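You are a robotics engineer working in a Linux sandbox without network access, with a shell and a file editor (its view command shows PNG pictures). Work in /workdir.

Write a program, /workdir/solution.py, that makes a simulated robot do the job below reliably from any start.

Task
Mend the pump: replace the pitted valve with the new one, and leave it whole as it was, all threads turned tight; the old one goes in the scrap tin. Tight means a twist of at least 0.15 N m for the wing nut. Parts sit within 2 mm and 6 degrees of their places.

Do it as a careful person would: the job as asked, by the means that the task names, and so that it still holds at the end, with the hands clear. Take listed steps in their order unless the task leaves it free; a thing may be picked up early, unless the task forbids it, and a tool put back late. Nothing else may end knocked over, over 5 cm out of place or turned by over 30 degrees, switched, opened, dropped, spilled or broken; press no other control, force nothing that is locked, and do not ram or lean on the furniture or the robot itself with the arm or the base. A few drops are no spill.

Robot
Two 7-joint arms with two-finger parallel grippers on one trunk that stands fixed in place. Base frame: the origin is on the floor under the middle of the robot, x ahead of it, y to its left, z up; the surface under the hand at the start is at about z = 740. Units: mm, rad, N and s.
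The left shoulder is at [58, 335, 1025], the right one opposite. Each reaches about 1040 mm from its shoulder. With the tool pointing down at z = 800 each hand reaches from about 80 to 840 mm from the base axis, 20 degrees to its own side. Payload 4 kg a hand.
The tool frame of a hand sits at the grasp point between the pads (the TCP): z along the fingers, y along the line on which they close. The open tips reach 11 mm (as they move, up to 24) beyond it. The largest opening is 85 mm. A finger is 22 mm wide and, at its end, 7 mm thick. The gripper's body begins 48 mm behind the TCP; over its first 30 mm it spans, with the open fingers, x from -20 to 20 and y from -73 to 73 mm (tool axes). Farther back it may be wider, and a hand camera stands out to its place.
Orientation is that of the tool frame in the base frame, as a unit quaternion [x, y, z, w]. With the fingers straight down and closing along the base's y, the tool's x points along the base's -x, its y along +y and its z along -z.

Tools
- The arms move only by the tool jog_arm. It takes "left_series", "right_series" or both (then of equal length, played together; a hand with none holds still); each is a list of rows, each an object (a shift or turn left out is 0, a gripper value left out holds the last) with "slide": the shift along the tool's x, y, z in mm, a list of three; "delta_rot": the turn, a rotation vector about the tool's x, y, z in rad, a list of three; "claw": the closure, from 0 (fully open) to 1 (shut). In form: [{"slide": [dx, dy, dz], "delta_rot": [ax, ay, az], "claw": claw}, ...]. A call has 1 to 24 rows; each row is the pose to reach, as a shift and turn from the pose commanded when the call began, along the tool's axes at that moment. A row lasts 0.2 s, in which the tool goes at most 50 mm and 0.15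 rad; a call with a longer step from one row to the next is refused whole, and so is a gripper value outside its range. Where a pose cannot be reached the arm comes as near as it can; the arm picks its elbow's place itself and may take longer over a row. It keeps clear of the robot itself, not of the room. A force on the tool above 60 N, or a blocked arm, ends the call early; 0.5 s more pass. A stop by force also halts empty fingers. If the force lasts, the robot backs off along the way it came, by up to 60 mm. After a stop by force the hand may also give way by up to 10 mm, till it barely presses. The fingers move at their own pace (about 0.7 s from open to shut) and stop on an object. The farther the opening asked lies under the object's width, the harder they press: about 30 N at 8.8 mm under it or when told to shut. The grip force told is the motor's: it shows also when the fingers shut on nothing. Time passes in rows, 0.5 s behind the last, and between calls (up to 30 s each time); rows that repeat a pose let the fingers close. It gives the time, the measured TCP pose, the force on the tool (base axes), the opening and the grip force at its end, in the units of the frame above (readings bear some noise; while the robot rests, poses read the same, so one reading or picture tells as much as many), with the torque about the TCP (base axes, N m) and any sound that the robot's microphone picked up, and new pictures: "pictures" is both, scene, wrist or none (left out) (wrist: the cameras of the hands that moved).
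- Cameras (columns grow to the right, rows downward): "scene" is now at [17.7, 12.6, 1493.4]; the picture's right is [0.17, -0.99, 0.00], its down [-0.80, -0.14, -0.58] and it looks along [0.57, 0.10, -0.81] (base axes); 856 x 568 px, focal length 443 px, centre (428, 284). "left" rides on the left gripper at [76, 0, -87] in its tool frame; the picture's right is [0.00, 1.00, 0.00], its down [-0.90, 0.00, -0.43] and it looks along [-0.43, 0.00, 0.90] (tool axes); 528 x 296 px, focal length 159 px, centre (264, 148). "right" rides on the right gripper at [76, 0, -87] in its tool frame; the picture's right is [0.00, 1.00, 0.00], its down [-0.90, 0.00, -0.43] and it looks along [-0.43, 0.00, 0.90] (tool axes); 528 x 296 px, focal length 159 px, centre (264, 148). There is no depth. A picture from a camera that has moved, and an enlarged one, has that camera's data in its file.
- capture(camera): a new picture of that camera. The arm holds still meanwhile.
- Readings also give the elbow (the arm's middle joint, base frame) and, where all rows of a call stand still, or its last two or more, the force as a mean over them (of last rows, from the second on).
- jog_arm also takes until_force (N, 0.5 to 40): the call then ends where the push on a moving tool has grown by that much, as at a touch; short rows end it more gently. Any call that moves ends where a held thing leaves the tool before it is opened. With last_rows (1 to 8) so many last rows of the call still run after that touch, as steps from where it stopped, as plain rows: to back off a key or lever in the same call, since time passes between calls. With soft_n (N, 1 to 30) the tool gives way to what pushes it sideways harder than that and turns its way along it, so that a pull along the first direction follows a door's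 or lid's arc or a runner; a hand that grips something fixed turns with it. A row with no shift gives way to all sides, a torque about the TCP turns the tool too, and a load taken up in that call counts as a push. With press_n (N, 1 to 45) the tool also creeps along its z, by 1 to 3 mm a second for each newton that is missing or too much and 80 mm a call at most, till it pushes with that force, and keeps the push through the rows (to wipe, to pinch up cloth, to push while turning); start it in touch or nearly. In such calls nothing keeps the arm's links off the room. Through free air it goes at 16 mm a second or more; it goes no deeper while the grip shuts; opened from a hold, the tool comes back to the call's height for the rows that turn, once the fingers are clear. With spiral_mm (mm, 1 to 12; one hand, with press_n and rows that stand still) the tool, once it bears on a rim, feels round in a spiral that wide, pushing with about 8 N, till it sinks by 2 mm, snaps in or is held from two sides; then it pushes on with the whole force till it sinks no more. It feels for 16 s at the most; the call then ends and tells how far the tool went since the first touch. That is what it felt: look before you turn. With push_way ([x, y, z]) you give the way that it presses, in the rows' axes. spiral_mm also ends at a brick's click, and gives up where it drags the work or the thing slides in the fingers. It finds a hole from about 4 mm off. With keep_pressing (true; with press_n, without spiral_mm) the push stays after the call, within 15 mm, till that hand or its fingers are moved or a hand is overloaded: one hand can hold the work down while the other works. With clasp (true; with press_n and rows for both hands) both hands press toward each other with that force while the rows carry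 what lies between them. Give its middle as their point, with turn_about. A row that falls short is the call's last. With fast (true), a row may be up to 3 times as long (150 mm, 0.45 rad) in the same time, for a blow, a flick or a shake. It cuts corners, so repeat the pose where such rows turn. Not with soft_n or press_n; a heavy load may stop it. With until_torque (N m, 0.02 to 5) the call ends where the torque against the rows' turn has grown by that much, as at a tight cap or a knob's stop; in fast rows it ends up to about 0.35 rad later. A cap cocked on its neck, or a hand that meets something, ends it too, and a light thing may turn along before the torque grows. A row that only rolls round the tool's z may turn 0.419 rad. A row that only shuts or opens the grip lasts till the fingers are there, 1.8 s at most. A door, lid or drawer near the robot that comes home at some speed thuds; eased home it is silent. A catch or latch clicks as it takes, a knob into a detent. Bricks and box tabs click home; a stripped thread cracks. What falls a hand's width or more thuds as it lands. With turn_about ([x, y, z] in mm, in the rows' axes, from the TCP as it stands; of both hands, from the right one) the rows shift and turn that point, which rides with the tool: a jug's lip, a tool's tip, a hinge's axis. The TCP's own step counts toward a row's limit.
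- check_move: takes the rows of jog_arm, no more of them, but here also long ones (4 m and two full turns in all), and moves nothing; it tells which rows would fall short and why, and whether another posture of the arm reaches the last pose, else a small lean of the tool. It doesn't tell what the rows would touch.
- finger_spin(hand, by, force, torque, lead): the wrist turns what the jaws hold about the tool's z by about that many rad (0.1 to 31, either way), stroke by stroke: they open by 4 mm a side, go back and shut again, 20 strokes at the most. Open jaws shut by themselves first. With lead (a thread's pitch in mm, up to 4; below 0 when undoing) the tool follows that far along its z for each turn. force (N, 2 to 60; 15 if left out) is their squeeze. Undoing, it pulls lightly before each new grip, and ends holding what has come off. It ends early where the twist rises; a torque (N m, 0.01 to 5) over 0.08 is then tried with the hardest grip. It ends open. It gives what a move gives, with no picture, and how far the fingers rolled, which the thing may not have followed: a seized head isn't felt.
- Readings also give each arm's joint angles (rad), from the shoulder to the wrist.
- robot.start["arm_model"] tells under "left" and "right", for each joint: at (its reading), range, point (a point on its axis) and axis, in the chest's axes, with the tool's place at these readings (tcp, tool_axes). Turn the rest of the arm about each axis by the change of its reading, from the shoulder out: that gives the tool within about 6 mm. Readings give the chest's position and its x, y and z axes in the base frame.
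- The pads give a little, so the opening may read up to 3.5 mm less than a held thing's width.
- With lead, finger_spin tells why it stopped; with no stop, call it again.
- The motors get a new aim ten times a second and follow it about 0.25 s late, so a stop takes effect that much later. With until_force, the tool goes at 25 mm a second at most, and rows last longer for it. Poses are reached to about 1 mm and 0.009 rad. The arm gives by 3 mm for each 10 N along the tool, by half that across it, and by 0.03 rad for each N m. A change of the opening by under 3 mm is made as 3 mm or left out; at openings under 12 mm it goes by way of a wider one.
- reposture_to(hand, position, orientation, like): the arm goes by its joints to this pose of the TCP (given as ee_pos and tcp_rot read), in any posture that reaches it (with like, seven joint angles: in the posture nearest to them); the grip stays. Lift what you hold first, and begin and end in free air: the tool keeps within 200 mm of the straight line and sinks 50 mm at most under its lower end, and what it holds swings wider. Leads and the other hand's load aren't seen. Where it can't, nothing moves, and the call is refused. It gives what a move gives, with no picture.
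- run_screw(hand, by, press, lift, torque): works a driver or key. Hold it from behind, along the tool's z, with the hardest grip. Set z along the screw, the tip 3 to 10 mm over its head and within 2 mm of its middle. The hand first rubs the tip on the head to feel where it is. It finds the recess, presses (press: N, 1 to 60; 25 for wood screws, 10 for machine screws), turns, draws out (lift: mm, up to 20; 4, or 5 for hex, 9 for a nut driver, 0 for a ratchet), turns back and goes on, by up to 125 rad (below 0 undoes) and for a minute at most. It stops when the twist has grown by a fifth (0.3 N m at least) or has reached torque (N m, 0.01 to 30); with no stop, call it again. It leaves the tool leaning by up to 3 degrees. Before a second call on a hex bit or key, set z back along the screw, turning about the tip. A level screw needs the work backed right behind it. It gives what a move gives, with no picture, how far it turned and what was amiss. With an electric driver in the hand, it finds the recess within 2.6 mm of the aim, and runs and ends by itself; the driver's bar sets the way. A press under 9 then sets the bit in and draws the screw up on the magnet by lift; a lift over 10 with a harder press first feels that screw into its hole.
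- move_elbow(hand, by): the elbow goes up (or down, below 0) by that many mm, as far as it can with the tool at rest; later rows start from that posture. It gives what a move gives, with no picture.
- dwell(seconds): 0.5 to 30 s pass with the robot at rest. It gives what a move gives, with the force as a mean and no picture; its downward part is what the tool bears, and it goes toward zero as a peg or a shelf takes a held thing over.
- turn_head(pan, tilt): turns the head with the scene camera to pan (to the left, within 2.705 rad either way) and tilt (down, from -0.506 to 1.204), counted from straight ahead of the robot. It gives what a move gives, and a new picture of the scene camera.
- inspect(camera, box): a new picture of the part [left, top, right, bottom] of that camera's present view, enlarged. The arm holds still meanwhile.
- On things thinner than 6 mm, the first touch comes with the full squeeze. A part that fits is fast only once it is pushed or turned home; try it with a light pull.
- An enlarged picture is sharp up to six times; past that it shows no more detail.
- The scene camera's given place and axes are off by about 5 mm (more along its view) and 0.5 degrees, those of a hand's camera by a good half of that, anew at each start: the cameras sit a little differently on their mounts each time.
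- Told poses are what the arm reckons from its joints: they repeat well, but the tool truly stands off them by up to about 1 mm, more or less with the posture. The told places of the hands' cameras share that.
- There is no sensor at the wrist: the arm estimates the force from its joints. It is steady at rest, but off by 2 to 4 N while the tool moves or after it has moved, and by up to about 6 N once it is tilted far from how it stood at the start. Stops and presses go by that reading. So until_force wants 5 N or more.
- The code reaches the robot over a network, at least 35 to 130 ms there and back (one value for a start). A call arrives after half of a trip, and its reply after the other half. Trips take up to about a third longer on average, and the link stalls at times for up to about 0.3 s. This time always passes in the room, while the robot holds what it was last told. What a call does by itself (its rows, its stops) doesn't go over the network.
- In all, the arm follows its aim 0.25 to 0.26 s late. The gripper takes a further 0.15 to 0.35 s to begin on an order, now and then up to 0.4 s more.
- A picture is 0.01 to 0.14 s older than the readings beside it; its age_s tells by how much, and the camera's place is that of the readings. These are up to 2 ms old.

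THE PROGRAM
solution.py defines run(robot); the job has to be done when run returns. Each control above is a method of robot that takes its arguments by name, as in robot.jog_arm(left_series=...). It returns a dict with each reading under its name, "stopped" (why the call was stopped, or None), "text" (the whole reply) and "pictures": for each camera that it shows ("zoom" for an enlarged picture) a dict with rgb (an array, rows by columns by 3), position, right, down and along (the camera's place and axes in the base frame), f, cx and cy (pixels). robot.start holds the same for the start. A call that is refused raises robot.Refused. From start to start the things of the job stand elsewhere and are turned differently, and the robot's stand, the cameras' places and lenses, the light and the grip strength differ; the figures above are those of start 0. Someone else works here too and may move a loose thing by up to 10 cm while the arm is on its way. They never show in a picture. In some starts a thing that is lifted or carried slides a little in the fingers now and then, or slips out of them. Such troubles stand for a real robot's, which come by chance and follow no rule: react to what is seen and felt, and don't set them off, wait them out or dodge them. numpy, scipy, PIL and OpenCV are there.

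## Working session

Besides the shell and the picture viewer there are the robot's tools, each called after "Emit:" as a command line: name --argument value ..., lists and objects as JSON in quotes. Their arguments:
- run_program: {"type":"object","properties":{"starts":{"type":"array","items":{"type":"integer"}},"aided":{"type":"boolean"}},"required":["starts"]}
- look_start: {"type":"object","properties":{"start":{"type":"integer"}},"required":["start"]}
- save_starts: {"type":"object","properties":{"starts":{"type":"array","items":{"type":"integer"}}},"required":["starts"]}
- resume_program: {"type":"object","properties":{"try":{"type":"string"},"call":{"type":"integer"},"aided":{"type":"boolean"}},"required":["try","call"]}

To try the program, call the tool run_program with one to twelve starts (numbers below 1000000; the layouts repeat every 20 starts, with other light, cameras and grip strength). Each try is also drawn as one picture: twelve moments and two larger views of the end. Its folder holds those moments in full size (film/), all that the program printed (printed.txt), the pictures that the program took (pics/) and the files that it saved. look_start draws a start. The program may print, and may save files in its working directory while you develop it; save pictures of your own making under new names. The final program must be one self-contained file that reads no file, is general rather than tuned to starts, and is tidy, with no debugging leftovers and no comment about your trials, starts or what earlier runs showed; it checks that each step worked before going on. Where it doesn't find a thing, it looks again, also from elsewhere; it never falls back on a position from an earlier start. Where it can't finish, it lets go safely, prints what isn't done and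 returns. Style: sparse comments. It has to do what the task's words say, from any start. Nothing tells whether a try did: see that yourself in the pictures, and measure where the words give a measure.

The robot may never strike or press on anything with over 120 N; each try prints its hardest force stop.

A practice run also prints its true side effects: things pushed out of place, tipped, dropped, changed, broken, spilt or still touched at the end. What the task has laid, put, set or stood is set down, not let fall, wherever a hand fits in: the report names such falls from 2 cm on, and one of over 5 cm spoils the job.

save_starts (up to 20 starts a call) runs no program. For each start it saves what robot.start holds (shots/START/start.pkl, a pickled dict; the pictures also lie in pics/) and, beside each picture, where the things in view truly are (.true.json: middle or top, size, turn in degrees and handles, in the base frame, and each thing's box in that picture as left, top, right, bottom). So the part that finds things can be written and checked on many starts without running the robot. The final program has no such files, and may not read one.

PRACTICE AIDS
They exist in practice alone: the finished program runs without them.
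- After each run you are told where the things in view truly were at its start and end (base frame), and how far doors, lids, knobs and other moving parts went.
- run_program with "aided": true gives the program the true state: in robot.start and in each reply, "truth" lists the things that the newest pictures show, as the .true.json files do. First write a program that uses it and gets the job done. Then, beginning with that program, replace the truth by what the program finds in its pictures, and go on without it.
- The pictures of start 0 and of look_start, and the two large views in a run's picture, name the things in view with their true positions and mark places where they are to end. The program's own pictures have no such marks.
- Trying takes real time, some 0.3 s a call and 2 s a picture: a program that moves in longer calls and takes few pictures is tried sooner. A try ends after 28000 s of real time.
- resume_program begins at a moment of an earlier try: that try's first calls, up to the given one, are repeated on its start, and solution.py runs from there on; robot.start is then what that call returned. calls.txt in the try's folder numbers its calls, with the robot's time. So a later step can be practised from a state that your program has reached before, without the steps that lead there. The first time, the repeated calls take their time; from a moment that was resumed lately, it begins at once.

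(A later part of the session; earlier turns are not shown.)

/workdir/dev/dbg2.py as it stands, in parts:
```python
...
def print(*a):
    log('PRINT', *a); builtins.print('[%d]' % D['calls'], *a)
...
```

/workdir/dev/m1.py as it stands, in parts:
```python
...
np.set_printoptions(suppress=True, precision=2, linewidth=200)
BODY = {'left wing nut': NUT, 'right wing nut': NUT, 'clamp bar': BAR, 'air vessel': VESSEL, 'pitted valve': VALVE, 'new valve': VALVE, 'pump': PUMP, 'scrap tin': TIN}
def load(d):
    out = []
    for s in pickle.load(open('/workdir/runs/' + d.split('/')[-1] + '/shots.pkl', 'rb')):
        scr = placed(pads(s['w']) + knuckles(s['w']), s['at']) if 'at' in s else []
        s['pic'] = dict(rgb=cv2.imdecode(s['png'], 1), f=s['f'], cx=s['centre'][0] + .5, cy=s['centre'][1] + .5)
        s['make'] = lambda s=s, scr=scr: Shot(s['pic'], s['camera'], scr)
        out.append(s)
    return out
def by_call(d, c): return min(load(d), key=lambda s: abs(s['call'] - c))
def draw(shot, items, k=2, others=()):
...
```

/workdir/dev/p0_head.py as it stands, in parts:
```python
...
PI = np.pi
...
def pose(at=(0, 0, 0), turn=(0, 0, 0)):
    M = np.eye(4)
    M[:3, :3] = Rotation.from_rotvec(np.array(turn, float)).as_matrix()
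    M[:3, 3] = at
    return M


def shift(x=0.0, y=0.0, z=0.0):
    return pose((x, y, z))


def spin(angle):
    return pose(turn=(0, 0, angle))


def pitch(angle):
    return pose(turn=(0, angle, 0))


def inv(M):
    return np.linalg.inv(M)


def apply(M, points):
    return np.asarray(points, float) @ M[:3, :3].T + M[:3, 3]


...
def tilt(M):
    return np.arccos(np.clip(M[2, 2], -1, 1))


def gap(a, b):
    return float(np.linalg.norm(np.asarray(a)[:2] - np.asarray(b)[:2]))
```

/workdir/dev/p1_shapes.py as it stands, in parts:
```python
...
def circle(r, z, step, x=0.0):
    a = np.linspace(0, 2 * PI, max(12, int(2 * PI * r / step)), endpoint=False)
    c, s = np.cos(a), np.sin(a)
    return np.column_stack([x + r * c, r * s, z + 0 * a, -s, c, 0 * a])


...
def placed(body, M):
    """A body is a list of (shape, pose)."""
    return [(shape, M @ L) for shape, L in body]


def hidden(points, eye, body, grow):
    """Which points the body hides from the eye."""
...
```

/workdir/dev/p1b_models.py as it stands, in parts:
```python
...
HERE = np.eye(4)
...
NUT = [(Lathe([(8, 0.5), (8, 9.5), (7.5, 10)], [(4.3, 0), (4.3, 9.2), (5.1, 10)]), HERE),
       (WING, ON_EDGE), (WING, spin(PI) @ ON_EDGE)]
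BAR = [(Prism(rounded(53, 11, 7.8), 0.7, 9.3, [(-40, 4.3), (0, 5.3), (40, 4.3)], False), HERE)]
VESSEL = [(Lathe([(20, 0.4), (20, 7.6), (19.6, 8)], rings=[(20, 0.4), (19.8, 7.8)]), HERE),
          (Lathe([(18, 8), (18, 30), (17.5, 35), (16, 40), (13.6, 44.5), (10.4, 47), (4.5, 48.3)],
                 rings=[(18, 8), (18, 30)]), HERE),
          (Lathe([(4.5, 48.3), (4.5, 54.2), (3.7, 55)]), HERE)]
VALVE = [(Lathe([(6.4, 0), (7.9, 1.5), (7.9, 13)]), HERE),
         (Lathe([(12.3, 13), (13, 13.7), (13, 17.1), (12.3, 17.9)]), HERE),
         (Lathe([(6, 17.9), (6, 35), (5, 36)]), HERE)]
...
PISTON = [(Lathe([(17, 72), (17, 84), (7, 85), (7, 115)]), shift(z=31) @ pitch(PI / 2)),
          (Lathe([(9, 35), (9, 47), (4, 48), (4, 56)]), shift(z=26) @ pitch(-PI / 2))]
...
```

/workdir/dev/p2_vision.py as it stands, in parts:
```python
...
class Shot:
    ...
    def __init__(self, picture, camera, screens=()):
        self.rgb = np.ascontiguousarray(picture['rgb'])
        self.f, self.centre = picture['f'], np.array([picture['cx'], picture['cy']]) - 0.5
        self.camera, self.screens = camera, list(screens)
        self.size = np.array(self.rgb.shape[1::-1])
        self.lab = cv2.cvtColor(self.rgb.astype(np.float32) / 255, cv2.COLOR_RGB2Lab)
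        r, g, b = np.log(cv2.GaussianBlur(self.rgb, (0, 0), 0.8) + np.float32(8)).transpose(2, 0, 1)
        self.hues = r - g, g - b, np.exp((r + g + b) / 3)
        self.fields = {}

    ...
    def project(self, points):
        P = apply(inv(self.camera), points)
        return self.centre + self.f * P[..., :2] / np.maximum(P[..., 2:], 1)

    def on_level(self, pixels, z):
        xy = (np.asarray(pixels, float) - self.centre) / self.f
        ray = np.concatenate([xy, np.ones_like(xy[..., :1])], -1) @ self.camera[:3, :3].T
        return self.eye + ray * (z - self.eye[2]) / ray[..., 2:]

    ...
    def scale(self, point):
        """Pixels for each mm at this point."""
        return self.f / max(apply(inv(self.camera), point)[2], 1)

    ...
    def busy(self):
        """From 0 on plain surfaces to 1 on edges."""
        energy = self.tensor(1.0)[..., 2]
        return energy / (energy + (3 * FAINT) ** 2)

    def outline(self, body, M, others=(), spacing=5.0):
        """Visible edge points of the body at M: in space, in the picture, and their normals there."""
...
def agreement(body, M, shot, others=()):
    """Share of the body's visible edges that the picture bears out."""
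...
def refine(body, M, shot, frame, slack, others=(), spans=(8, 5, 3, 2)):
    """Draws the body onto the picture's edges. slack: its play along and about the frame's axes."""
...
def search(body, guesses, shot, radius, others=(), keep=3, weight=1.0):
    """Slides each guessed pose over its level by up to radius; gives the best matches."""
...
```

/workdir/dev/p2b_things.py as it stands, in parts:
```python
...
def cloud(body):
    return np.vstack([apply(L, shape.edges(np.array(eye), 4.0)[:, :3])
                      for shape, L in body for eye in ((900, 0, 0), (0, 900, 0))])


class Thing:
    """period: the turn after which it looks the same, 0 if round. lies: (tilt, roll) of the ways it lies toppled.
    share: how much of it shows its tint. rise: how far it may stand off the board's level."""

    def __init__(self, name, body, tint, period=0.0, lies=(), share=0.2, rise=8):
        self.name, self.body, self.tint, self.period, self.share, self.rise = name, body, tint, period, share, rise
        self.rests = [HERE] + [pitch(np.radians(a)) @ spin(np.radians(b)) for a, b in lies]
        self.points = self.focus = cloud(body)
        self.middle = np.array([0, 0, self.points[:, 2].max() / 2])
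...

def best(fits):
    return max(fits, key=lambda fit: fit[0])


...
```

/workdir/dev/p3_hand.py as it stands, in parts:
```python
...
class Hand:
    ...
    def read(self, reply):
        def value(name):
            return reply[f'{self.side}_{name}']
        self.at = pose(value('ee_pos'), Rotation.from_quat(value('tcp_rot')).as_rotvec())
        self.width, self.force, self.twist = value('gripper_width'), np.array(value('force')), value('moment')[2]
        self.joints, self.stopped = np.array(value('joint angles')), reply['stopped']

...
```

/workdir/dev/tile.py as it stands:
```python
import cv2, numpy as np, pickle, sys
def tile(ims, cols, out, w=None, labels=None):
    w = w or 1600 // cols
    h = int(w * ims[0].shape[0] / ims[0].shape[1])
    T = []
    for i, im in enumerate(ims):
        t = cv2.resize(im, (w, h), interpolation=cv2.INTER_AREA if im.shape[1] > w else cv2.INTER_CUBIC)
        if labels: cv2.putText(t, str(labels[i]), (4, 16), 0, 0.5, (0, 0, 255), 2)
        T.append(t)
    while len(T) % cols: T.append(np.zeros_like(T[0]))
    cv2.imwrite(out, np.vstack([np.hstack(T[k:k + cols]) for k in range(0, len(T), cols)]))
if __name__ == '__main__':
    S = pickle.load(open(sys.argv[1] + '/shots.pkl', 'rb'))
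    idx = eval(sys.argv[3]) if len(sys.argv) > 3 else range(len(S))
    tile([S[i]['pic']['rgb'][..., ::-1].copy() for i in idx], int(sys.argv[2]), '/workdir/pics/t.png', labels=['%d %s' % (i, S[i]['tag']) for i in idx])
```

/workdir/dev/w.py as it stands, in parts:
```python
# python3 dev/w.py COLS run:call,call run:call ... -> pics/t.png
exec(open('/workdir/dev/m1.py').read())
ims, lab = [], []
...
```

View /workdir/pics/t.png

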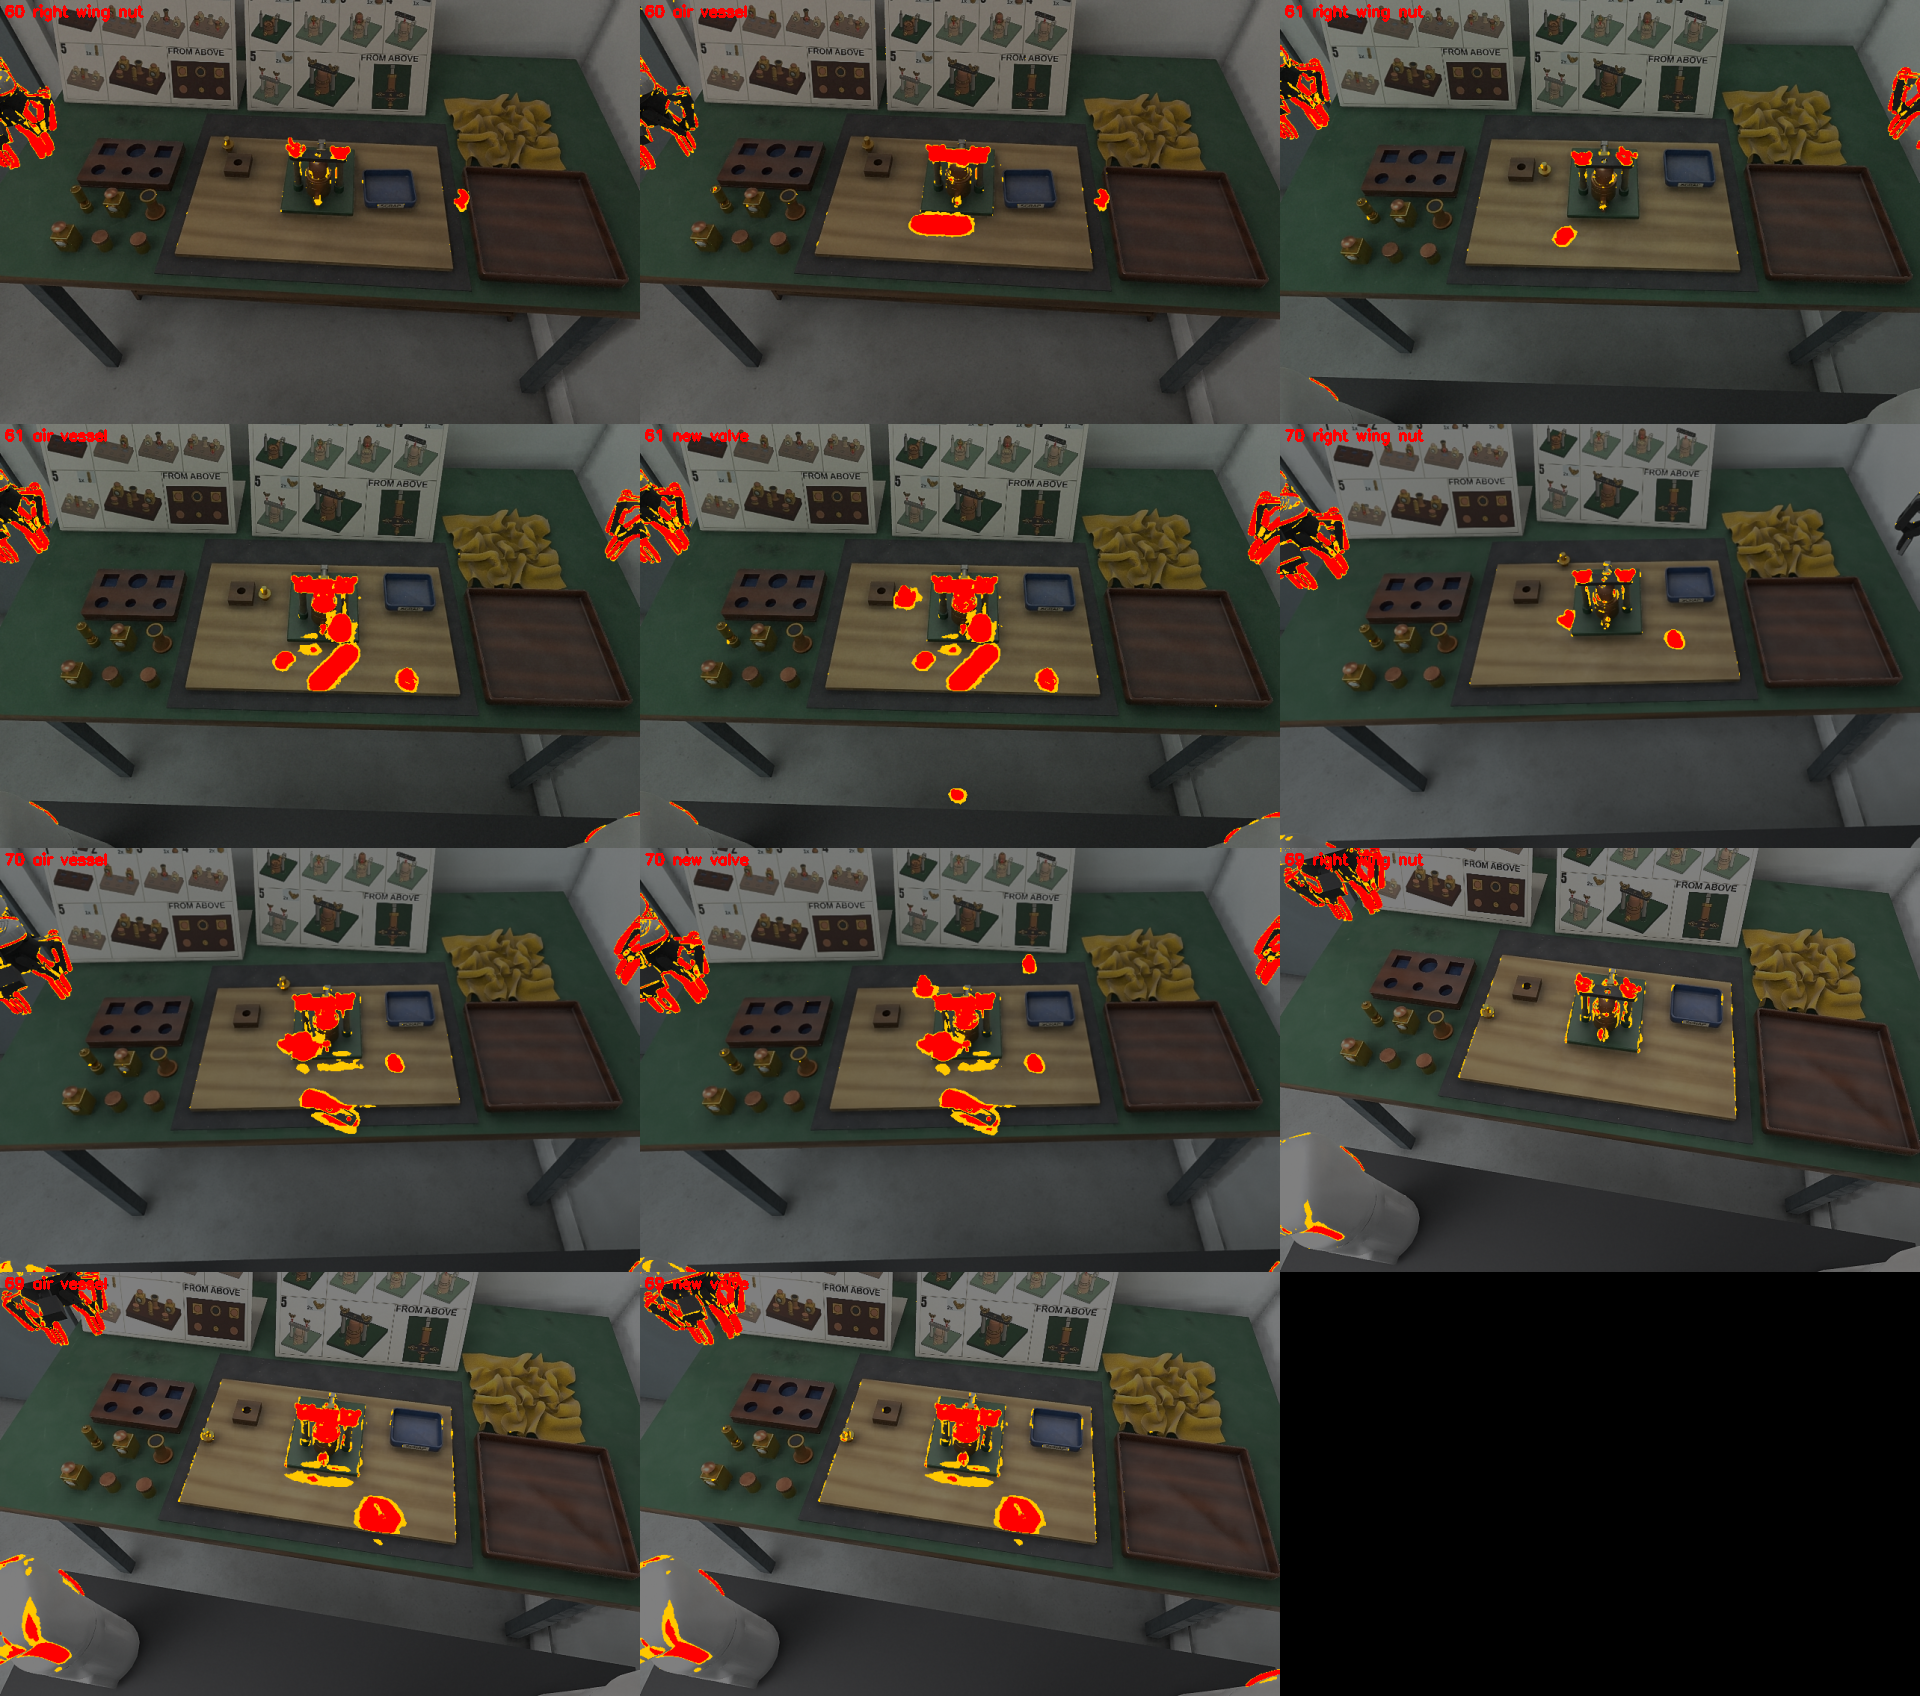

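```bash
cd /workdir; cp -r dev /tmp/dev_v1; mkdir -p old; cp -r dev old/v1; python3 - <<'E'
p='/workdir/dev/p2b_things.py'
s=open(p).read()
a=s.index('class Thing:'); b=s.index('def best(fits):')
new='''def tipped(angles):
    return [pitch(np.radians(a)) @ spin(np.radians(b)) for a, b in angles]


def silhouette(shot, points, margin):
    mask = np.zeros(shot.rgb.shape[:2], np.uint8)
    hull = cv2.convexHull(shot.project(points).astype(np.int32))
    if margin:
        cv2.polylines(mask, [hull], True, 1, int(2 * margin * shot.scale(points[0])) + 2)
    return cv2.fillConvexPoly(mask, hull, 1) > 0


class Thing:
    """period: the turn after which it looks the same, 0 if round. lies: (tilt, roll) of the ways it lies toppled.
    share: how much of it shows its tint. rise: how far it may stand off the level where it is sought."""

    def __init__(self, name, body, tint, period=0.0, lies=(), share=0.2, rise=8):
        self.name, self.body, self.tint = name, body, tint
        self.period, self.share, self.rise = period, share, rise
        self.rests = [HERE] + tipped(lies)
        self.points = self.focus = cloud(body)
        self.middle = np.array([0, 0, self.points[:, 2].max() / 2])
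        self.size = np.linalg.norm(self.points - self.middle, axis=1).max()
        self.pose, self.seated = None, False

    @property
    def centre(self):
        return apply(self.pose, self.middle)

    def resting(self, turn, floor):
        """The pose with this turn that stands on the given point."""
        return pose(floor - np.append(apply(turn, self.middle)[:2], apply(turn, self.points)[:, 2].min())) @ turn

    def guesses(self, rest, shot, point, level):
        """Poses at all headings that rest on a level, on the line of sight through a point."""
        M = self.resting(rest, (0, 0, level))
        at = pose(shot.on_level(shot.project(point), apply(M, self.middle)[2]) * (1, 1, 0))
        period = self.period if rest is HERE else 2 * PI
        return [at @ spin(a) @ M for a in np.arange(0, period + 1e-6, np.clip(5 / self.size, 0.12, 0.22))]

    def tinted(self, shot, mask):
        return self.tint(*(hue[mask] for hue in shot.hues)).sum() / max(mask.sum(), 1)

    def score(self, M, shot, others):
        P, _, _ = shot.outline(self.body, M, others)
        if len(P) < 15:
            return 0.0
        length = 5 * len(P) / shot.scale(M[:3, 3])
        support = min(self.tinted(shot, silhouette(shot, P, 0)) / self.share, length / (4 * self.size), 1)
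        return agreement(self.body, M, shot, others) * support

    def fit(self, M, shot, others, slack):
        spans = [span for span in (12, 8, 5) if span < 4 * shot.scale(M[:3, 3])] + [4, 3, 2]
        M = refine(self.body, M, shot, pose(apply(M, self.middle)), slack, others, spans)
        return self.score(M, shot, others), M

    def follow(self, shot, radius, others, slack):
        """Best score and pose near the one that it had."""
        return best([self.fit(M, shot, others, slack)
                     for M in [self.pose] + search(self.body, [self.pose], shot, radius, others)])

    def match(self, shot, point, radius, others, levels, rests=None):
        """Best score and pose with its middle seen near a point, however the thing lies."""
        near_tint = cv2.dilate(self.tint(*shot.hues).astype(np.float32), np.ones((int(5 * shot.scale(point)) | 1,) * 2))
        weight = 1.0 if self.share < 0.1 else 0.3 + 0.7 * near_tint[..., None]
        fits = [(0.0, HERE)]
        for rest in rests or self.rests:
            sway = 0 if rest is HERE else 0.2
            guesses = [M for level in levels for M in self.guesses(rest, shot, point, level)]
            for M in search(self.body, guesses, shot, radius, others, 3, weight):
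                score, M = self.fit(M, shot, others, (8, 8, self.rise, sway, sway, 0.2))
                fits.append((score - 0.03 * (0 < tilt(M) < 0.5), M))
        return best(fits)

    def seeds(self, shot, interest, level):
        """Where its middle would be at each peak of a picture of interest, the highest first."""
        extent = self.size * shot.scale(shot.on_level(shot.size / 2, level))
        interest = cv2.GaussianBlur(interest.astype(np.float32), (0, 0), 0.4 * extent)
        v, u = np.nonzero((interest >= cv2.dilate(interest, np.ones((int(extent) | 1,) * 2))) & (interest > 0.02))
        order = np.argsort(-interest[v, u])
        return shot.on_level(np.column_stack([u, v])[order], level + self.middle[2])

    def sightings(self, shot, near, others, most=12):
        """Poses anywhere in the picture that the thing may have, the likeliest first."""
        tinted = cv2.dilate(self.tint(*shot.hues).astype(np.float32), np.ones((3, 3)))
        seeds = self.seeds(shot, tinted * shot.busy(), near[2])
        seeds = sorted(seeds[~hidden(seeds, shot.eye, shot.screens + others, 1.0)], key=lambda seed: gap(seed, near))
        found = [self.match(shot, seed, 0.7 * self.size, others, [near[2]]) for seed in seeds[:most]]

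        def doubt(score, M):
            P = apply(M, self.points)
            beside = silhouette(shot, P, 0.4 * self.size) & ~silhouette(shot, P, 0)
            return gap(M[:3, 3], near) / 2000 + 0.6 * self.tinted(shot, beside) - score

        return sorted((fit for fit in found if fit[0] > 0.3), key=lambda fit: doubt(*fit))


# The pads hold a part at a height along its axis, and their tips reach deeper by depth.
Grasp = namedtuple('Grasp', 'height depth width')


class Part(Thing):
    """seat: its pose in the pump. grasp, side: how it is taken when it stands and when it lies."""

    def __init__(self, name, body, tint, seat, grasp, side=None, period=0.0, lies=()):
        super().__init__(name, body, tint, period, lies)
        self.seat, self.seated, self.undone = seat, True, 0.0
        self.grasp, self.side = Grasp(*grasp), side and Grasp(*side)
        tilts, rolls = (30, 60, 90, 120, 150, 179) if side else (20, 45), (0, 45, 90, 135) if period else (0,)
        self.tumbles = self.rests + tipped((a, b) for a in tilts for b in rolls)

    @property
    def lying(self):
        return self.side is not None and tilt(self.pose) > 0.7


'''
open(p,'w').write(s[:a]+new+s[b:])
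E
cat > /tmp/a4.py <<'E'
exec(open('/workdir/dev/m1.py').read())
from multiprocessing import Pool
cv2.setNumThreads(1)
def parts():
    return {'left wing nut': Part('n', NUT, brass, shift(0,40,114), (6,4,16), (17,4,34), PI, [(119,90),(90,90)]), 'right wing nut': Part('n', NUT, brass, shift(0,-40,114), (6,4,16), (17,4,34), PI, [(119,90),(90,90)]),
     'clamp bar': Part('b', BAR, black, shift(z=104), (6,4,22), period=PI), 'air vessel': Part('v', VESSEL, copper, shift(z=56), (1,1,1),(1,1,1), lies=[(95,0)]),
     'pitted valve': Part('o', VALVE, teal, shift(z=43), (1,1,1),(1,1,1), lies=[(111,0),(68,0)]), 'new valve': Part('o', VALVE, brass, shift(z=43), (1,1,1),(1,1,1), lies=[(111,0),(68,0)])}
def job(a):
    d, i = a
    S = load(d); s = S[i]; known = [x for x in S[:i] if x['tag']=='after'][-1]['known']
    part = parts()[s['part']]; sh = s['make'](); c = s['c']
    others = [pc for n, M, _ in known if M is not None for pc in placed(BODY[n] + (PISTON if n=='pump' else []), M)]
    pump = [M for n, M, _ in known if n=='pump'][0]; floor = pump[2,3]
    rng = np.random.default_rng(i)
    t0 = time.process_time()
    if c[2]-floor > 45:
        point = apply(pump @ part.seat, part.middle); z = (pump@part.seat)[2,3]; levels=[z, z+12]; radius=25
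    else:
        point = np.append(c[:2] + rng.normal(0,7,2), floor+part.middle[2]); levels=[floor-13, floor, floor+11]; radius=22
    out = []
    for rests in (part.rests, part.tumbles):
        sc, M = part.match(sh, point, radius, others, levels, rests)
        out.append('%.2f e%s t%3.0f %4.1fs' % (sc, np.round(apply(M, part.middle)-c).astype(int), np.degrees(tilt(M)), time.process_time()-t0))
    key = s['part'].replace('left ','').replace('right ','')
    T = min([t for t in s['truth'] if t['name']==key] or [dict(centre=c,tilt=-1)], key=lambda t: gap(t['centre'], c))
    return '%s %3d %-5s %-6s z%3.0f T%3s | %s' % (d[-2:], s['call'], s['tag'], key.split()[-1], c[2]-floor, T.get('tilt'), ' | '.join(out))
if __name__ == '__main__':
    todo = [(d, i) for d in sorted(glob.glob('/workdir/runs/026_*')) for i, s in enumerate(load(d)) if s['tag'] in sys.argv[1:] and s['c'][2] > 700]
    with Pool() as p:
        for r in p.map(job, todo, 1): print(r)
E
nproc; OMP_NUM_THREADS=1 OPENBLAS_NUM_THREADS=1 timeout 570 python3 /tmp/a4.py near
```

```text
2
60  67 near  nut    z130 T  0 | 0.72 e[-1  1  1] t  0  1.2s | 0.72 e[-1  1  1] t  0 12.8s
60 123 near  nut    z  3 T 85 | 0.36 e[-6  3 14] t116  2.0s | 0.53 e[-2  0 10] t 90 19.0s
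60 144 near  bar    z  3 T  0 | 0.83 e[1 0 2] t  0  1.0s | 0.83 e[1 0 2] t  1 11.9s
60 161 near  vessel z 82 T  0 | 0.78 e[ 1 -1  1] t  0  1.0s | 0.78 e[ 1 -1  1] t  0  6.3s
60 186 near  valve  z 10 T111 | 0.66 e[ 1  0 -2] t112  1.2s | 0.66 e[ 1  0 -2] t112  5.3s
61  66 near  nut    z  6 T119 | 0.64 e[ 1  0 -1] t119  1.6s | 0.65 e[ 1  0 -1] t119 15.9s
61 120 near  nut    z131 T  0 | 0.70 e[ 0 -1 -1] t  0  1.2s | 0.70 e[ 0 -1 -1] t  0 12.7s
61 138 near  bar    z  4 T  0 | 0.88 e[ 0 -1  1] t  0  0.6s | 0.88 e[ 0 -1  1] t  0  9.9s
61 156 near  vessel z 38 T  0 | 0.73 e[ 0 -2  1] t  0  1.1s | 0.73 e[ 0 -2  1] t  0  8.7s
61 193 near  valve  z 65 T 87 | 0.40 e[-9  9 -9] t 64  0.8s | 0.40 e[-9  9 -9] t 64  3.8s
62  67 near  nut    z 10 T  0 | 0.73 e[ 0  0 -3] t  0  1.6s | 0.73 e[ 0  0 -3] t  0 16.0s
62 121 near  nut    z132 T  0 | 0.68 e[ 1  1 -1] t  0  1.0s | 0.68 e[ 1  1 -1] t  0 11.5s
62 139 near  bar    z108 T  0 | 0.71 e[0 1 0] t  0  0.6s | 0.71 e[0 1 0] t  0  7.4s
63  64 near  nut    z132 T  0 | 0.74 e[ 0  0 -1] t  0  1.3s | 0.74 e[ 0  0 -1] t  0 13.3s
63 116 near  nut    z132 T  0 | 0.73 e[ 1  0 -1] t  0  1.1s | 0.73 e[ 1  0 -1] t  0 12.0s
63 134 near  bar    z109 T  0 | 0.76 e[0 0 0] t  0  0.6s | 0.76 e[0 0 0] t  0  7.6s
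63 203 near  valve  z 12 T111 | 0.77 e[ 2  1 -2] t111  1.4s | 0.77 e[ 2  1 -2] t111  6.3s
65  65 near  nut    z 10 T  0 | 0.63 e[ 2  0 -4] t  0  1.6s | 0.63 e[ 2  0 -4] t  0 17.9s
65 118 near  nut    z 22 T  0 | 0.57 e[0 0 0] t  0  1.2s | 0.68 e[  3   0 -12] t164 15.2s
65 194 near  valve  z 18 T  0 | 0.68 e[ 1  0 -3] t  0  1.4s | 0.68 e[ 1  0 -3] t  0  6.5s
69  66 near  nut    z132 T  0 | 0.73 e[ 0 -1 -1] t  0  1.3s | 0.73 e[ 0 -1 -1] t  0 13.5s
69 120 near  nut    z132 T  0 | 0.70 e[ 0  0 -1] t  0  1.2s | 0.70 e[ 0  0 -1] t  0 12.5s
69 158 near  vessel z 18 T 95 | 0.65 e[ 0  0 -1] t 95  1.2s | 0.65 e[ 0  0 -1] t 95  8.2s
69 176 near  valve  z 61 T  0 | 0.65 e[-1  0  1] t  0  0.9s | 0.65 e[-1  0  1] t  0  4.4s
69 194 near  valve  z 18 T  0 | 0.80 e[0 0 0] t  0  1.1s | 0.80 e[0 0 0] t  0  5.4s
70  68 near  nut    z 13 T 53 | 0.48 e[ 0 -9 -8] t128  1.4s | 0.60 e[-1 -1  3] t 53 15.9s
70 123 near  nut    z  7 T119 | 0.56 e[-1  0  2] t118  1.6s | 0.58 e[-1  0  1] t121 15.8s
70 142 near  bar    z  3 T 19 | 0.50 e[-1  1  1] t  0  1.0s | 0.79 e[ 0  0 -1] t 18 10.8s
70 161 near  vessel z 38 T  0 | 0.71 e[ 0 -1  1] t  0  1.1s | 0.71 e[ 0 -1  1] t  0  8.2s
70 178 near  valve  z 66 T 33 | 0.39 e[-5 -1 12] t113  0.9s | 0.60 e[-1 -1  0] t 34  4.6s
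70 196 near  valve  z  5 T  0 | 0.78 e[-1  0  1] t  0  1.4s | 0.78 e[-1  0  1] t  0  6.4s
71  65 near  nut    z  9 T  0 | 0.68 e[ 1  1 -4] t  0  1.5s | 0.68 e[ 1  1 -4] t  0 16.1s
71 118 near  nut    z 21 T  0 | 0.69 e[ 1  0 -2] t  0  1.6s | 0.69 e[ 1  0 -2] t  0 15.9s
71 135 near  bar    z108 T  0 | 0.73 e[0 0 1] t  0  0.5s | 0.82 e[0 0 1] t  4  7.4s
71 205 near  valve  z 11 T111 | 0.71 e[2 1 0] t111  1.1s | 0.71 e[2 1 0] t111  5.3s
75  68 near  nut    z131 T  0 | 0.71 e[0 0 0] t  0  1.3s | 0.71 e[0 0 0] t  0 13.4s
75 120 near  nut    z131 T  0 | 0.70 e[ 1  0 -1] t  0  1.2s | 0.70 e[ 1  0 -1] t  0 12.8s
75 137 near  bar    z108 T  0 | 0.68 e[0 0 1] t  0  0.5s | 0.68 e[0 0 1] t  0  7.5s
75 203 near  valve  z 17 T  0 | 0.77 e[ 2  0 -2] t  0  1.7s | 0.77 e[ 2  0 -2] t  0  7.3s
78  67 near  nut    z124 T  1 | 0.71 e[1 0 0] t  0  1.2s | 0.71 e[1 0 0] t  0 13.2s
78 121 near  nut    z131 T  0 | 0.69 e[0 0 0] t  0  1.1s | 0.69 e[0 0 0] t  0 11.9s
78 140 near  bar    z  5 T180 | 0.26 e[0 0 1] t  0  1.0s | 0.26 e[0 0 1] t  0 10.7s
78 157 near  vessel z 83 T  0 | 0.75 e[0 0 0] t  0  0.8s | 0.75 e[0 0 0] t  0  5.9s
78 185 near  valve  z 11 T111 | 0.74 e[ 1 -1 -1] t111  1.1s | 0.74 e[ 1 -1 -1] t111  5.2s
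```

```bash
cd /workdir; awk '$1>=320 && $1<=330' runs/025_start45/log.txt | grep '\*' | cut -c1-150;  awk '$1>=256 && $1<=266' runs/025_start57/log.txt | grep '\*' | cut -c1-150
cat > /tmp/a5.py <<'E'
exec(open('/workdir/dev/m1.py').read())
# tint statistics inside fitted outlines
rows = {}
for d in sorted(glob.glob('/workdir/runs/025_*')) + sorted(glob.glob('/workdir/runs/026_*')):
    for s in load(d):
        if s['tag'] == 'scene' or s.get('held'): continue
        for n, sc, M in s['fits'][:1]:
            if sc > 0.5 and n in ('clamp bar',):
                sh = s['make'](); m = silhouette(sh, apply(M, cloud(BODY[n])), 0)
                rows.setdefault(d[-2:], []).append([np.median(h[m]) for h in sh.hues] + [np.median(sh.hues[2])])
for k, v in rows.items(): print(k, ' '.join('(%.2f %.2f %3.0f/%3.0f)' % tuple(x) for x in v))
s = by_call('026_start78', 140); sh = s['make'](); m = silhouette(sh, s['c'] + np.array([(x,y,4) for x in (-6,6) for y in (-14,14)]), 0)
print([np.median(h[m]) for h in sh.hues], np.median(sh.hues[2]))
E
python3 /tmp/a5.py
```

```text
 320  620.1        * follow right wing nut 0.00 [ 465.7 -144.2  755. ] h-1.51 t0.2 err [20.7 94.7 -0.1] tyaw -100.0 ttilt 0 cpu 0.1
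 320  620.1        * match right wing nut 0.00 [0. 0. 0.] h0.00 t0.0 err [-445.  239. -755.] tyaw -100.0 ttilt 0 cpu 0.7
 322  621.7        * sightings right wing nut 0.61 [ 445.5 -238.8  754.1] h1.39 t0.0 err [ 0.5  0.2 -1. ] tyaw -100.0 ttilt 0 cpu 0.3
 324  623.2        * follow right wing nut 0.70 [ 445.2 -238.8  754. ] h1.40 t0.0 err [ 0.2  0.2 -1. ] tyaw -100.0 ttilt 0 cpu 0.1
 327  628.7        * follow right wing nut 0.70 [ 445.4 -239.2  754.4] h1.41 t0.0 err [ 0.4 -0.2 -0.7] tyaw -100.0 ttilt 0 cpu 0.1
 256  461.9        * follow left wing nut 0.00 [414.  -73.6 754.9] h-1.72 t0.5 err [ 4.1 58.5 -0.2] tyaw -95.0 ttilt 0 cpu 0.1
 256  461.9        * match left wing nut 0.00 [397.8 -98.7 761.9] h-0.05 t84.3 err [-2.4 32.8 -2.1] tyaw -95.0 ttilt 0 cpu 0.7
 258  463.6        * sightings left wing nut 0.66 [ 410.8 -132.7  753.4] h1.48 t0.0 err [ 0.8 -0.7 -1.6] tyaw -95.0 ttilt 0 cpu 0.8
 258  463.6        * sightings left wing nut 0.66 [515.2  10.9 755.5] h1.53 t0.0 err [ 1.2 -1.1  0.4] tyaw -88.0 ttilt 0 cpu 0.8
 258  463.6        * sightings left wing nut 0.53 [463.6 188.4 763.4] h2.64 t88.3 err [-59.1 181.2  -1.3] tyaw -88.0 ttilt 0 cpu 0.8
 260  465.4        * follow left wing nut 0.70 [ 410.6 -131.9  753.5] h1.48 t0.0 err [ 0.6  0.1 -1.5] tyaw -95.0 ttilt 0 cpu 0.1
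 263  469.9        * follow left wing nut 0.69 [ 409.3 -132.4  754.3] h1.48 t0.0 err [-0.7 -0.4 -0.7] tyaw -95.0 ttilt 0 cpu 0.1
40 (-0.02 0.00  78/114) (-0.02 -0.01  90/162) (-0.01 0.00  90/158) (-0.02 -0.01  94/167) (-0.02 -0.01  89/132)
42 (-0.02 -0.02  94/139) (-0.02 -0.02  92/167) (-0.06 -0.07 128/204) (-0.06 -0.07 103/176) (-0.06 -0.07  94/146)
44 (-0.01 0.00  95/143) (-0.01 0.00  99/190) (0.01 0.02 119/135) (0.00 0.01 110/185) (-0.01 0.01 105/200) (-0.01 0.00 103/156)
45 (0.03 0.03  89/137) (0.03 0.03  86/164) (0.03 0.03 111/181) (0.03 0.03  84/159) (0.03 0.03  91/141)
48 (0.06 0.07  88/129) (0.06 0.07  97/134) (0.06 0.07 104/191) (0.06 0.07 106/145) (0.06 0.07 101/154)
49 (0.00 0.02  83/123) (0.00 0.02  92/151) (-0.01 0.02 104/184) (0.00 0.02 103/163) (0.00 0.02  91/132)
50 (-0.04 -0.03  99/145) (-0.04 -0.03  92/157) (-0.03 -0.03 111/168) (-0.03 -0.03  91/149) (-0.04 -0.03  95/141)
51 (-0.03 -0.01  81/125) (-0.03 -0.01  81/147) (-0.03 -0.01 103/176) (-0.03 -0.01  90/159) (-0.03 -0.01  87/138)
52 (0.00 0.00  87/127) (0.00 0.00  96/170) (0.00 -0.01 111/187) (0.00 0.00  99/169) (0.00 0.00  99/148)
53 (-0.02 0.03  76/113) (-0.02 0.03  86/141) (-0.02 0.02  88/154) (-0.02 0.03  97/152) (-0.02 0.03  83/119)
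54 (-0.01 0.02  82/125) (-0.01 0.02  78/133)
57 (-0.02 -0.01  80/126) (-0.02 -0.01  89/162) (-0.01 -0.01 110/186) (-0.02 -0.01  89/159) (-0.02 -0.01  91/146)
60 (-0.04 -0.01  85/137)
61 (-0.03 0.04  87/140)
62 (-0.03 0.03  74/118)
63 (0.01 0.03  79/130)
65 (-0.04 0.00  78/122)
69 (0.02 0.05  71/114)
70 (-0.05 -0.04  89/135)
71 (-0.01 0.04  71/111)
75 (0.00 0.06  92/151)
78 (0.03 0.07  84/139)
[np.float32(0.006968498), np.float32(0.021978855), np.float32(137.99033)] 221.15015
```

```bash
cd /workdir; cat > /tmp/a6.py <<'E'
exec(open('/tmp/a4.py').read().split("if __name__")[0])
ims=[]; lab=[]
for d, call in (('026_start61',193),('026_start61',195),('026_start60',123),('026_start65',118)):
    S = load(d); i = min(range(len(S)), key=lambda k: abs(S[k]['call']-call)); s=S[i]
    known = [x for x in S[:i] if x['tag']=='after'][-1]['known']
    part = parts()[s['part']]; sh = s['make'](); c = s['c']
    others = [pc for n, M, _ in known if M is not None for pc in placed(BODY[n] + (PISTON if n=='pump' else []), M)]
    fits=[]
    for rest in part.tumbles[:12] if part.period==0 else part.rests:
        G=[pose(c - apply(spin(a)@rest, part.middle)) @ spin(a) @ rest for a in np.arange(0,2*PI,0.1)]
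        for M in search(part.body, G, sh, 3, others, 3):
            fits.append(part.fit(M, sh, others, (3,3,3,.2,.2,.2)))
    sc, M = best(fits); print(d, call, s['tag'], sc, agreement(part.body, M, sh, others), apply(M, part.middle)-c, np.degrees(tilt(M)), part.tinted(sh, silhouette(sh, apply(M, part.points), 0)))
    ims.append(draw(sh, [(part.body, M)], others=others)); lab.append('%s %.2f'%(call, sc))
tile(ims, 2, '/workdir/pics/t.png', labels=lab, w=800)
E
python3 /tmp/a6.py
```

```text
026_start61 193 near 0.6936442491027107 0.6936442491027107 [ 0.22 -0.39 -0.25] 86.9420974148599 0.7570439350525311
026_start61 195 wide 0.5645277601910027 0.5645277601910027 [ 0.19 -4.7   0.45] 107.52080196057547 0.4795127353266888
026_start60 123 near 0.32666802590532296 0.32666802590532296 [ 2.49 -2.64  0.14] 89.8006004918273 0.43950147135191275
026_start65 118 near 0.582200053430643 0.582200053430643 [-0.44  0.05  0.4 ] 1.2602633045523295 0.5858881875563571
```

View /workdir/pics/t.png

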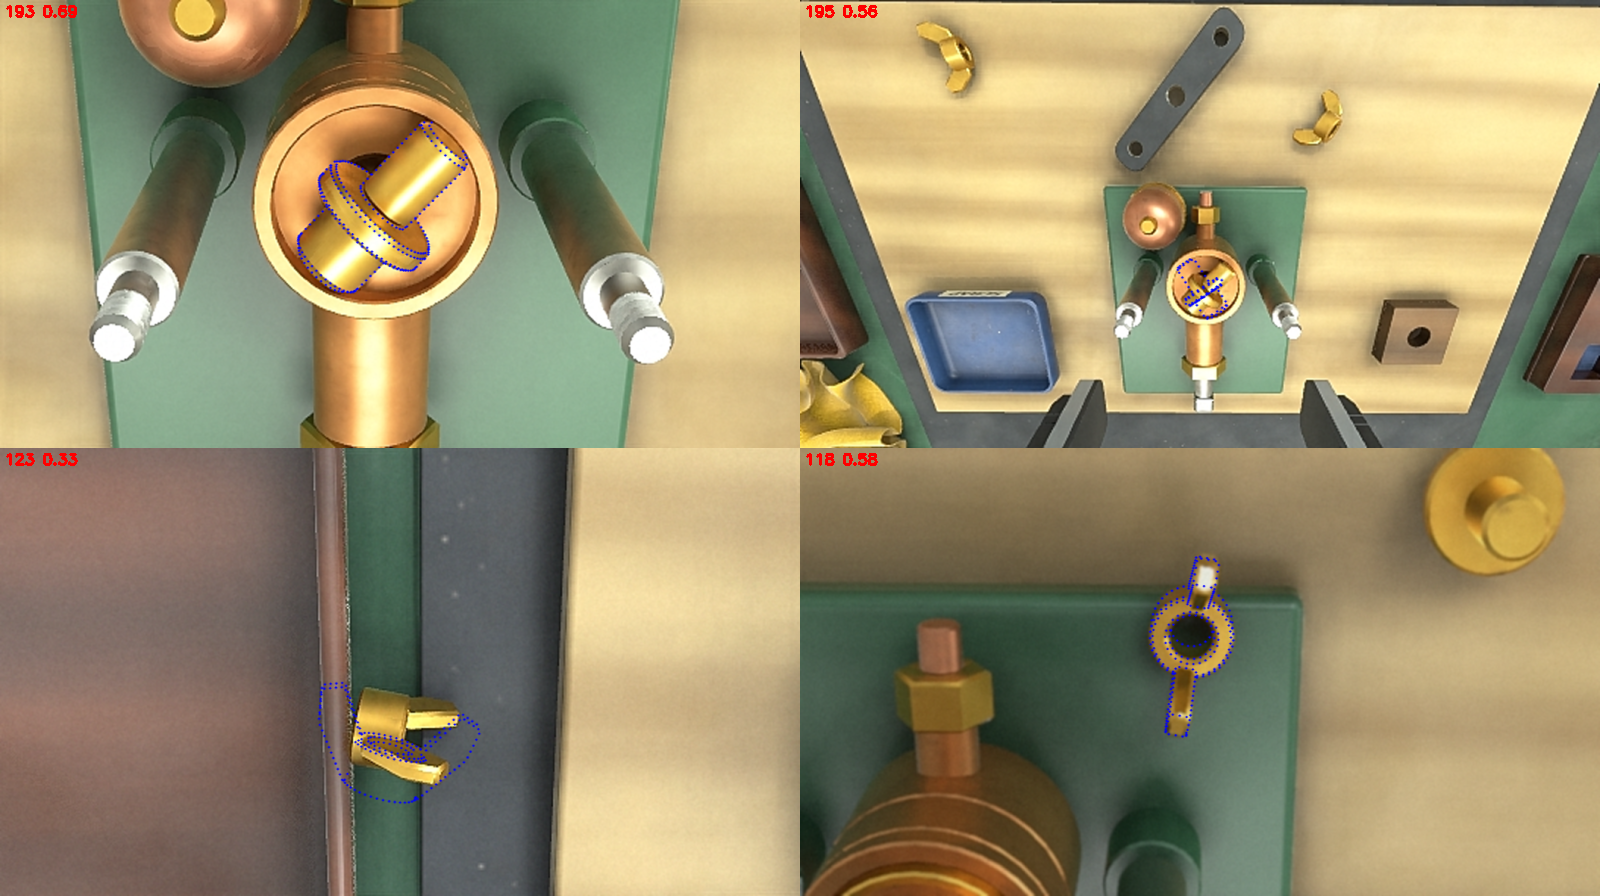

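```bash
cd /workdir
python3 - <<'E'
import re
def sub(p, old, new):
    s=open(p).read(); assert s.count(old)==1, (p, old, s.count(old)); open(p,'w').write(s.replace(old,new))
p='/workdir/dev/p2_vision.py'
sub(p, """        self.hues = r - g, g - b, np.exp((r + g + b) / 3)
""", """        light = np.exp((r + g + b) / 3)
        self.hues = r - g, g - b, light * min(1.0, 150 / np.percentile(light, 90))
""")
p='/workdir/dev/p2b_things.py'
s=open(p).read()
a=s.index('    def match(self'); b=s.index('    def seeds(self')
s=s[:a]+'''    def emphasis(self, shot, point, others):
        """Weights for a search: edges count near the tint, unless known things explain them."""
        reach = np.ones((int(5 * shot.scale(point)) | 1,) * 2)
        weight = 0.3 + 0.7 * cv2.dilate(self.tint(*shot.hues).astype(np.float32), reach)
        if others:
            for u, v in shot.outline(placed(others, pose(-point)), pose(point), spacing=3)[1]:
                cv2.circle(weight, (round(u), round(v)), 3, 0.2, -1)
        return weight[..., None] if self.share > 0.1 else 1.0

    def match(self, shot, point, radius, others, levels, any_way=False):
        """Best score and pose with its middle seen near a point. Unlikely poses score less."""
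        weight = self.emphasis(shot, point, others)
        fits = [(0.0, HERE)]
        for k, rest in enumerate(self.rests + self.tumbles * any_way):
            sway = 0.2 if k else 0
            guesses = [M for level in levels for M in self.guesses(rest, shot, point, level)]
            for M in search(self.body, guesses, shot, radius, others, 3, weight):
                score, M = self.fit(M, shot, others, (8, 8, self.rise, sway, sway, 0.2))
                sunk = max(min(levels) - 5 - self.bottom(M), 0)
                if not k or tilt(M) > 0.12:
                    fits.append((score - 0.04 * (k >= len(self.rests)) - 0.02 * sunk, M))
        return best(fits)

'''+s[b:]
s=s.replace("""        self.rests = [HERE] + tipped(lies)
""","""        self.rests, self.tumbles = [HERE] + tipped(lies), []
""")
s=s.replace('''    def resting(self, turn, floor):
        """The pose with this turn that stands on the given point."""
        return pose(floor - np.append(apply(turn, self.middle)[:2], apply(turn, self.points)[:, 2].min())) @ turn
''','''    def bottom(self, M):
        return apply(M, self.points)[:, 2].min()

    def resting(self, turn, floor):
        """The pose with this turn that stands on the given point."""
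        return pose(floor - np.append(apply(turn, self.middle)[:2], self.bottom(turn))) @ turn
''')
s=s.replace("""        tilts, rolls = (30, 60, 90, 120, 150, 179) if side else (20, 45), (0, 45, 90, 135) if period else (0,)
        self.tumbles = self.rests + tipped((a, b) for a in tilts for b in rolls)
""","""        tilts = (20, 45, 70) if not side else (30, 60, 90, 120) if period else (30, 60, 90, 120, 150, 179)
        self.tumbles = tipped((a, b) for a in tilts for b in ((0, 45, 90, 135) if period else (0,)))
""")
open(p,'w').write(s)
sub('/tmp/a4.py', "for rests in (part.rests, part.tumbles):", "for rests in (True,):")
sub('/tmp/a4.py', "levels=[z, z+12]", "levels=[z-25, z, z+12]")
sub('/tmp/a4.py', "levels=[floor-13, floor, floor+11]; radius=22", "q=abs(apply(inv(pump), point)[:2]-(30,0))-(85,70); levels=[floor+z for z in ((10,) if q.max()<-15 else (0,10) if q.max()<25 else (0,-13))]; radius=25")
E
OMP_NUM_THREADS=1 OPENBLAS_NUM_THREADS=1 timeout 575 python3 /tmp/a4.py near side > /tmp/o4.txt; awk '{print}' /tmp/o4.txt | python3 -c "
import sys,re
n=0
for l in sys.stdin:
    m=re.search(r'T *(-?\d+) \| (-?[\d.]+) e\[(.*)\] t *(\d+)', l); T,s,e,t=int(m[1]),float(m[2]),[int(x) for x in m[3].split()],int(m[4]); n+=1
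    if s<0.58 or max(map(abs,e))>3 or abs(T%180-t)>6: print(l.rstrip())
print(n)"
```

```text
60 123 near  nut    z  3 T 85 | 0.49 e[-2  0 10] t 90  7.1s
60 127 side  nut    z  3 T 85 | 0.43 e[-10  -6  -8] t 89  7.3s
61  69 side  nut    z  6 T119 | 0.64 e[ 0  3 -7] t115  7.3s
65  65 near  nut    z 10 T  0 | 0.66 e[ 2  0 -4] t  0  7.6s
65  68 side  nut    z 10 T  0 | 0.61 e[ 0 -2 -6] t  0  8.0s
65 118 near  nut    z 22 T  0 | 0.57 e[-1  0  2] t 17  7.1s
70  68 near  nut    z 13 T 53 | 0.56 e[-1 -1  2] t 53  8.1s
70  71 side  nut    z 13 T 53 | 0.52 e[ 5 -6 -1] t 52  6.7s
70 123 near  nut    z  7 T119 | 0.57 e[ 0  0 -1] t120  7.6s
70 178 near  valve  z 66 T 33 | 0.56 e[-1 -1  0] t 34  3.7s
70 181 side  valve  z 66 T 33 | 0.52 e[-1 -2  4] t 33  3.5s
71  65 near  nut    z  9 T  0 | 0.68 e[ 1  1 -4] t  0  7.8s
88
```

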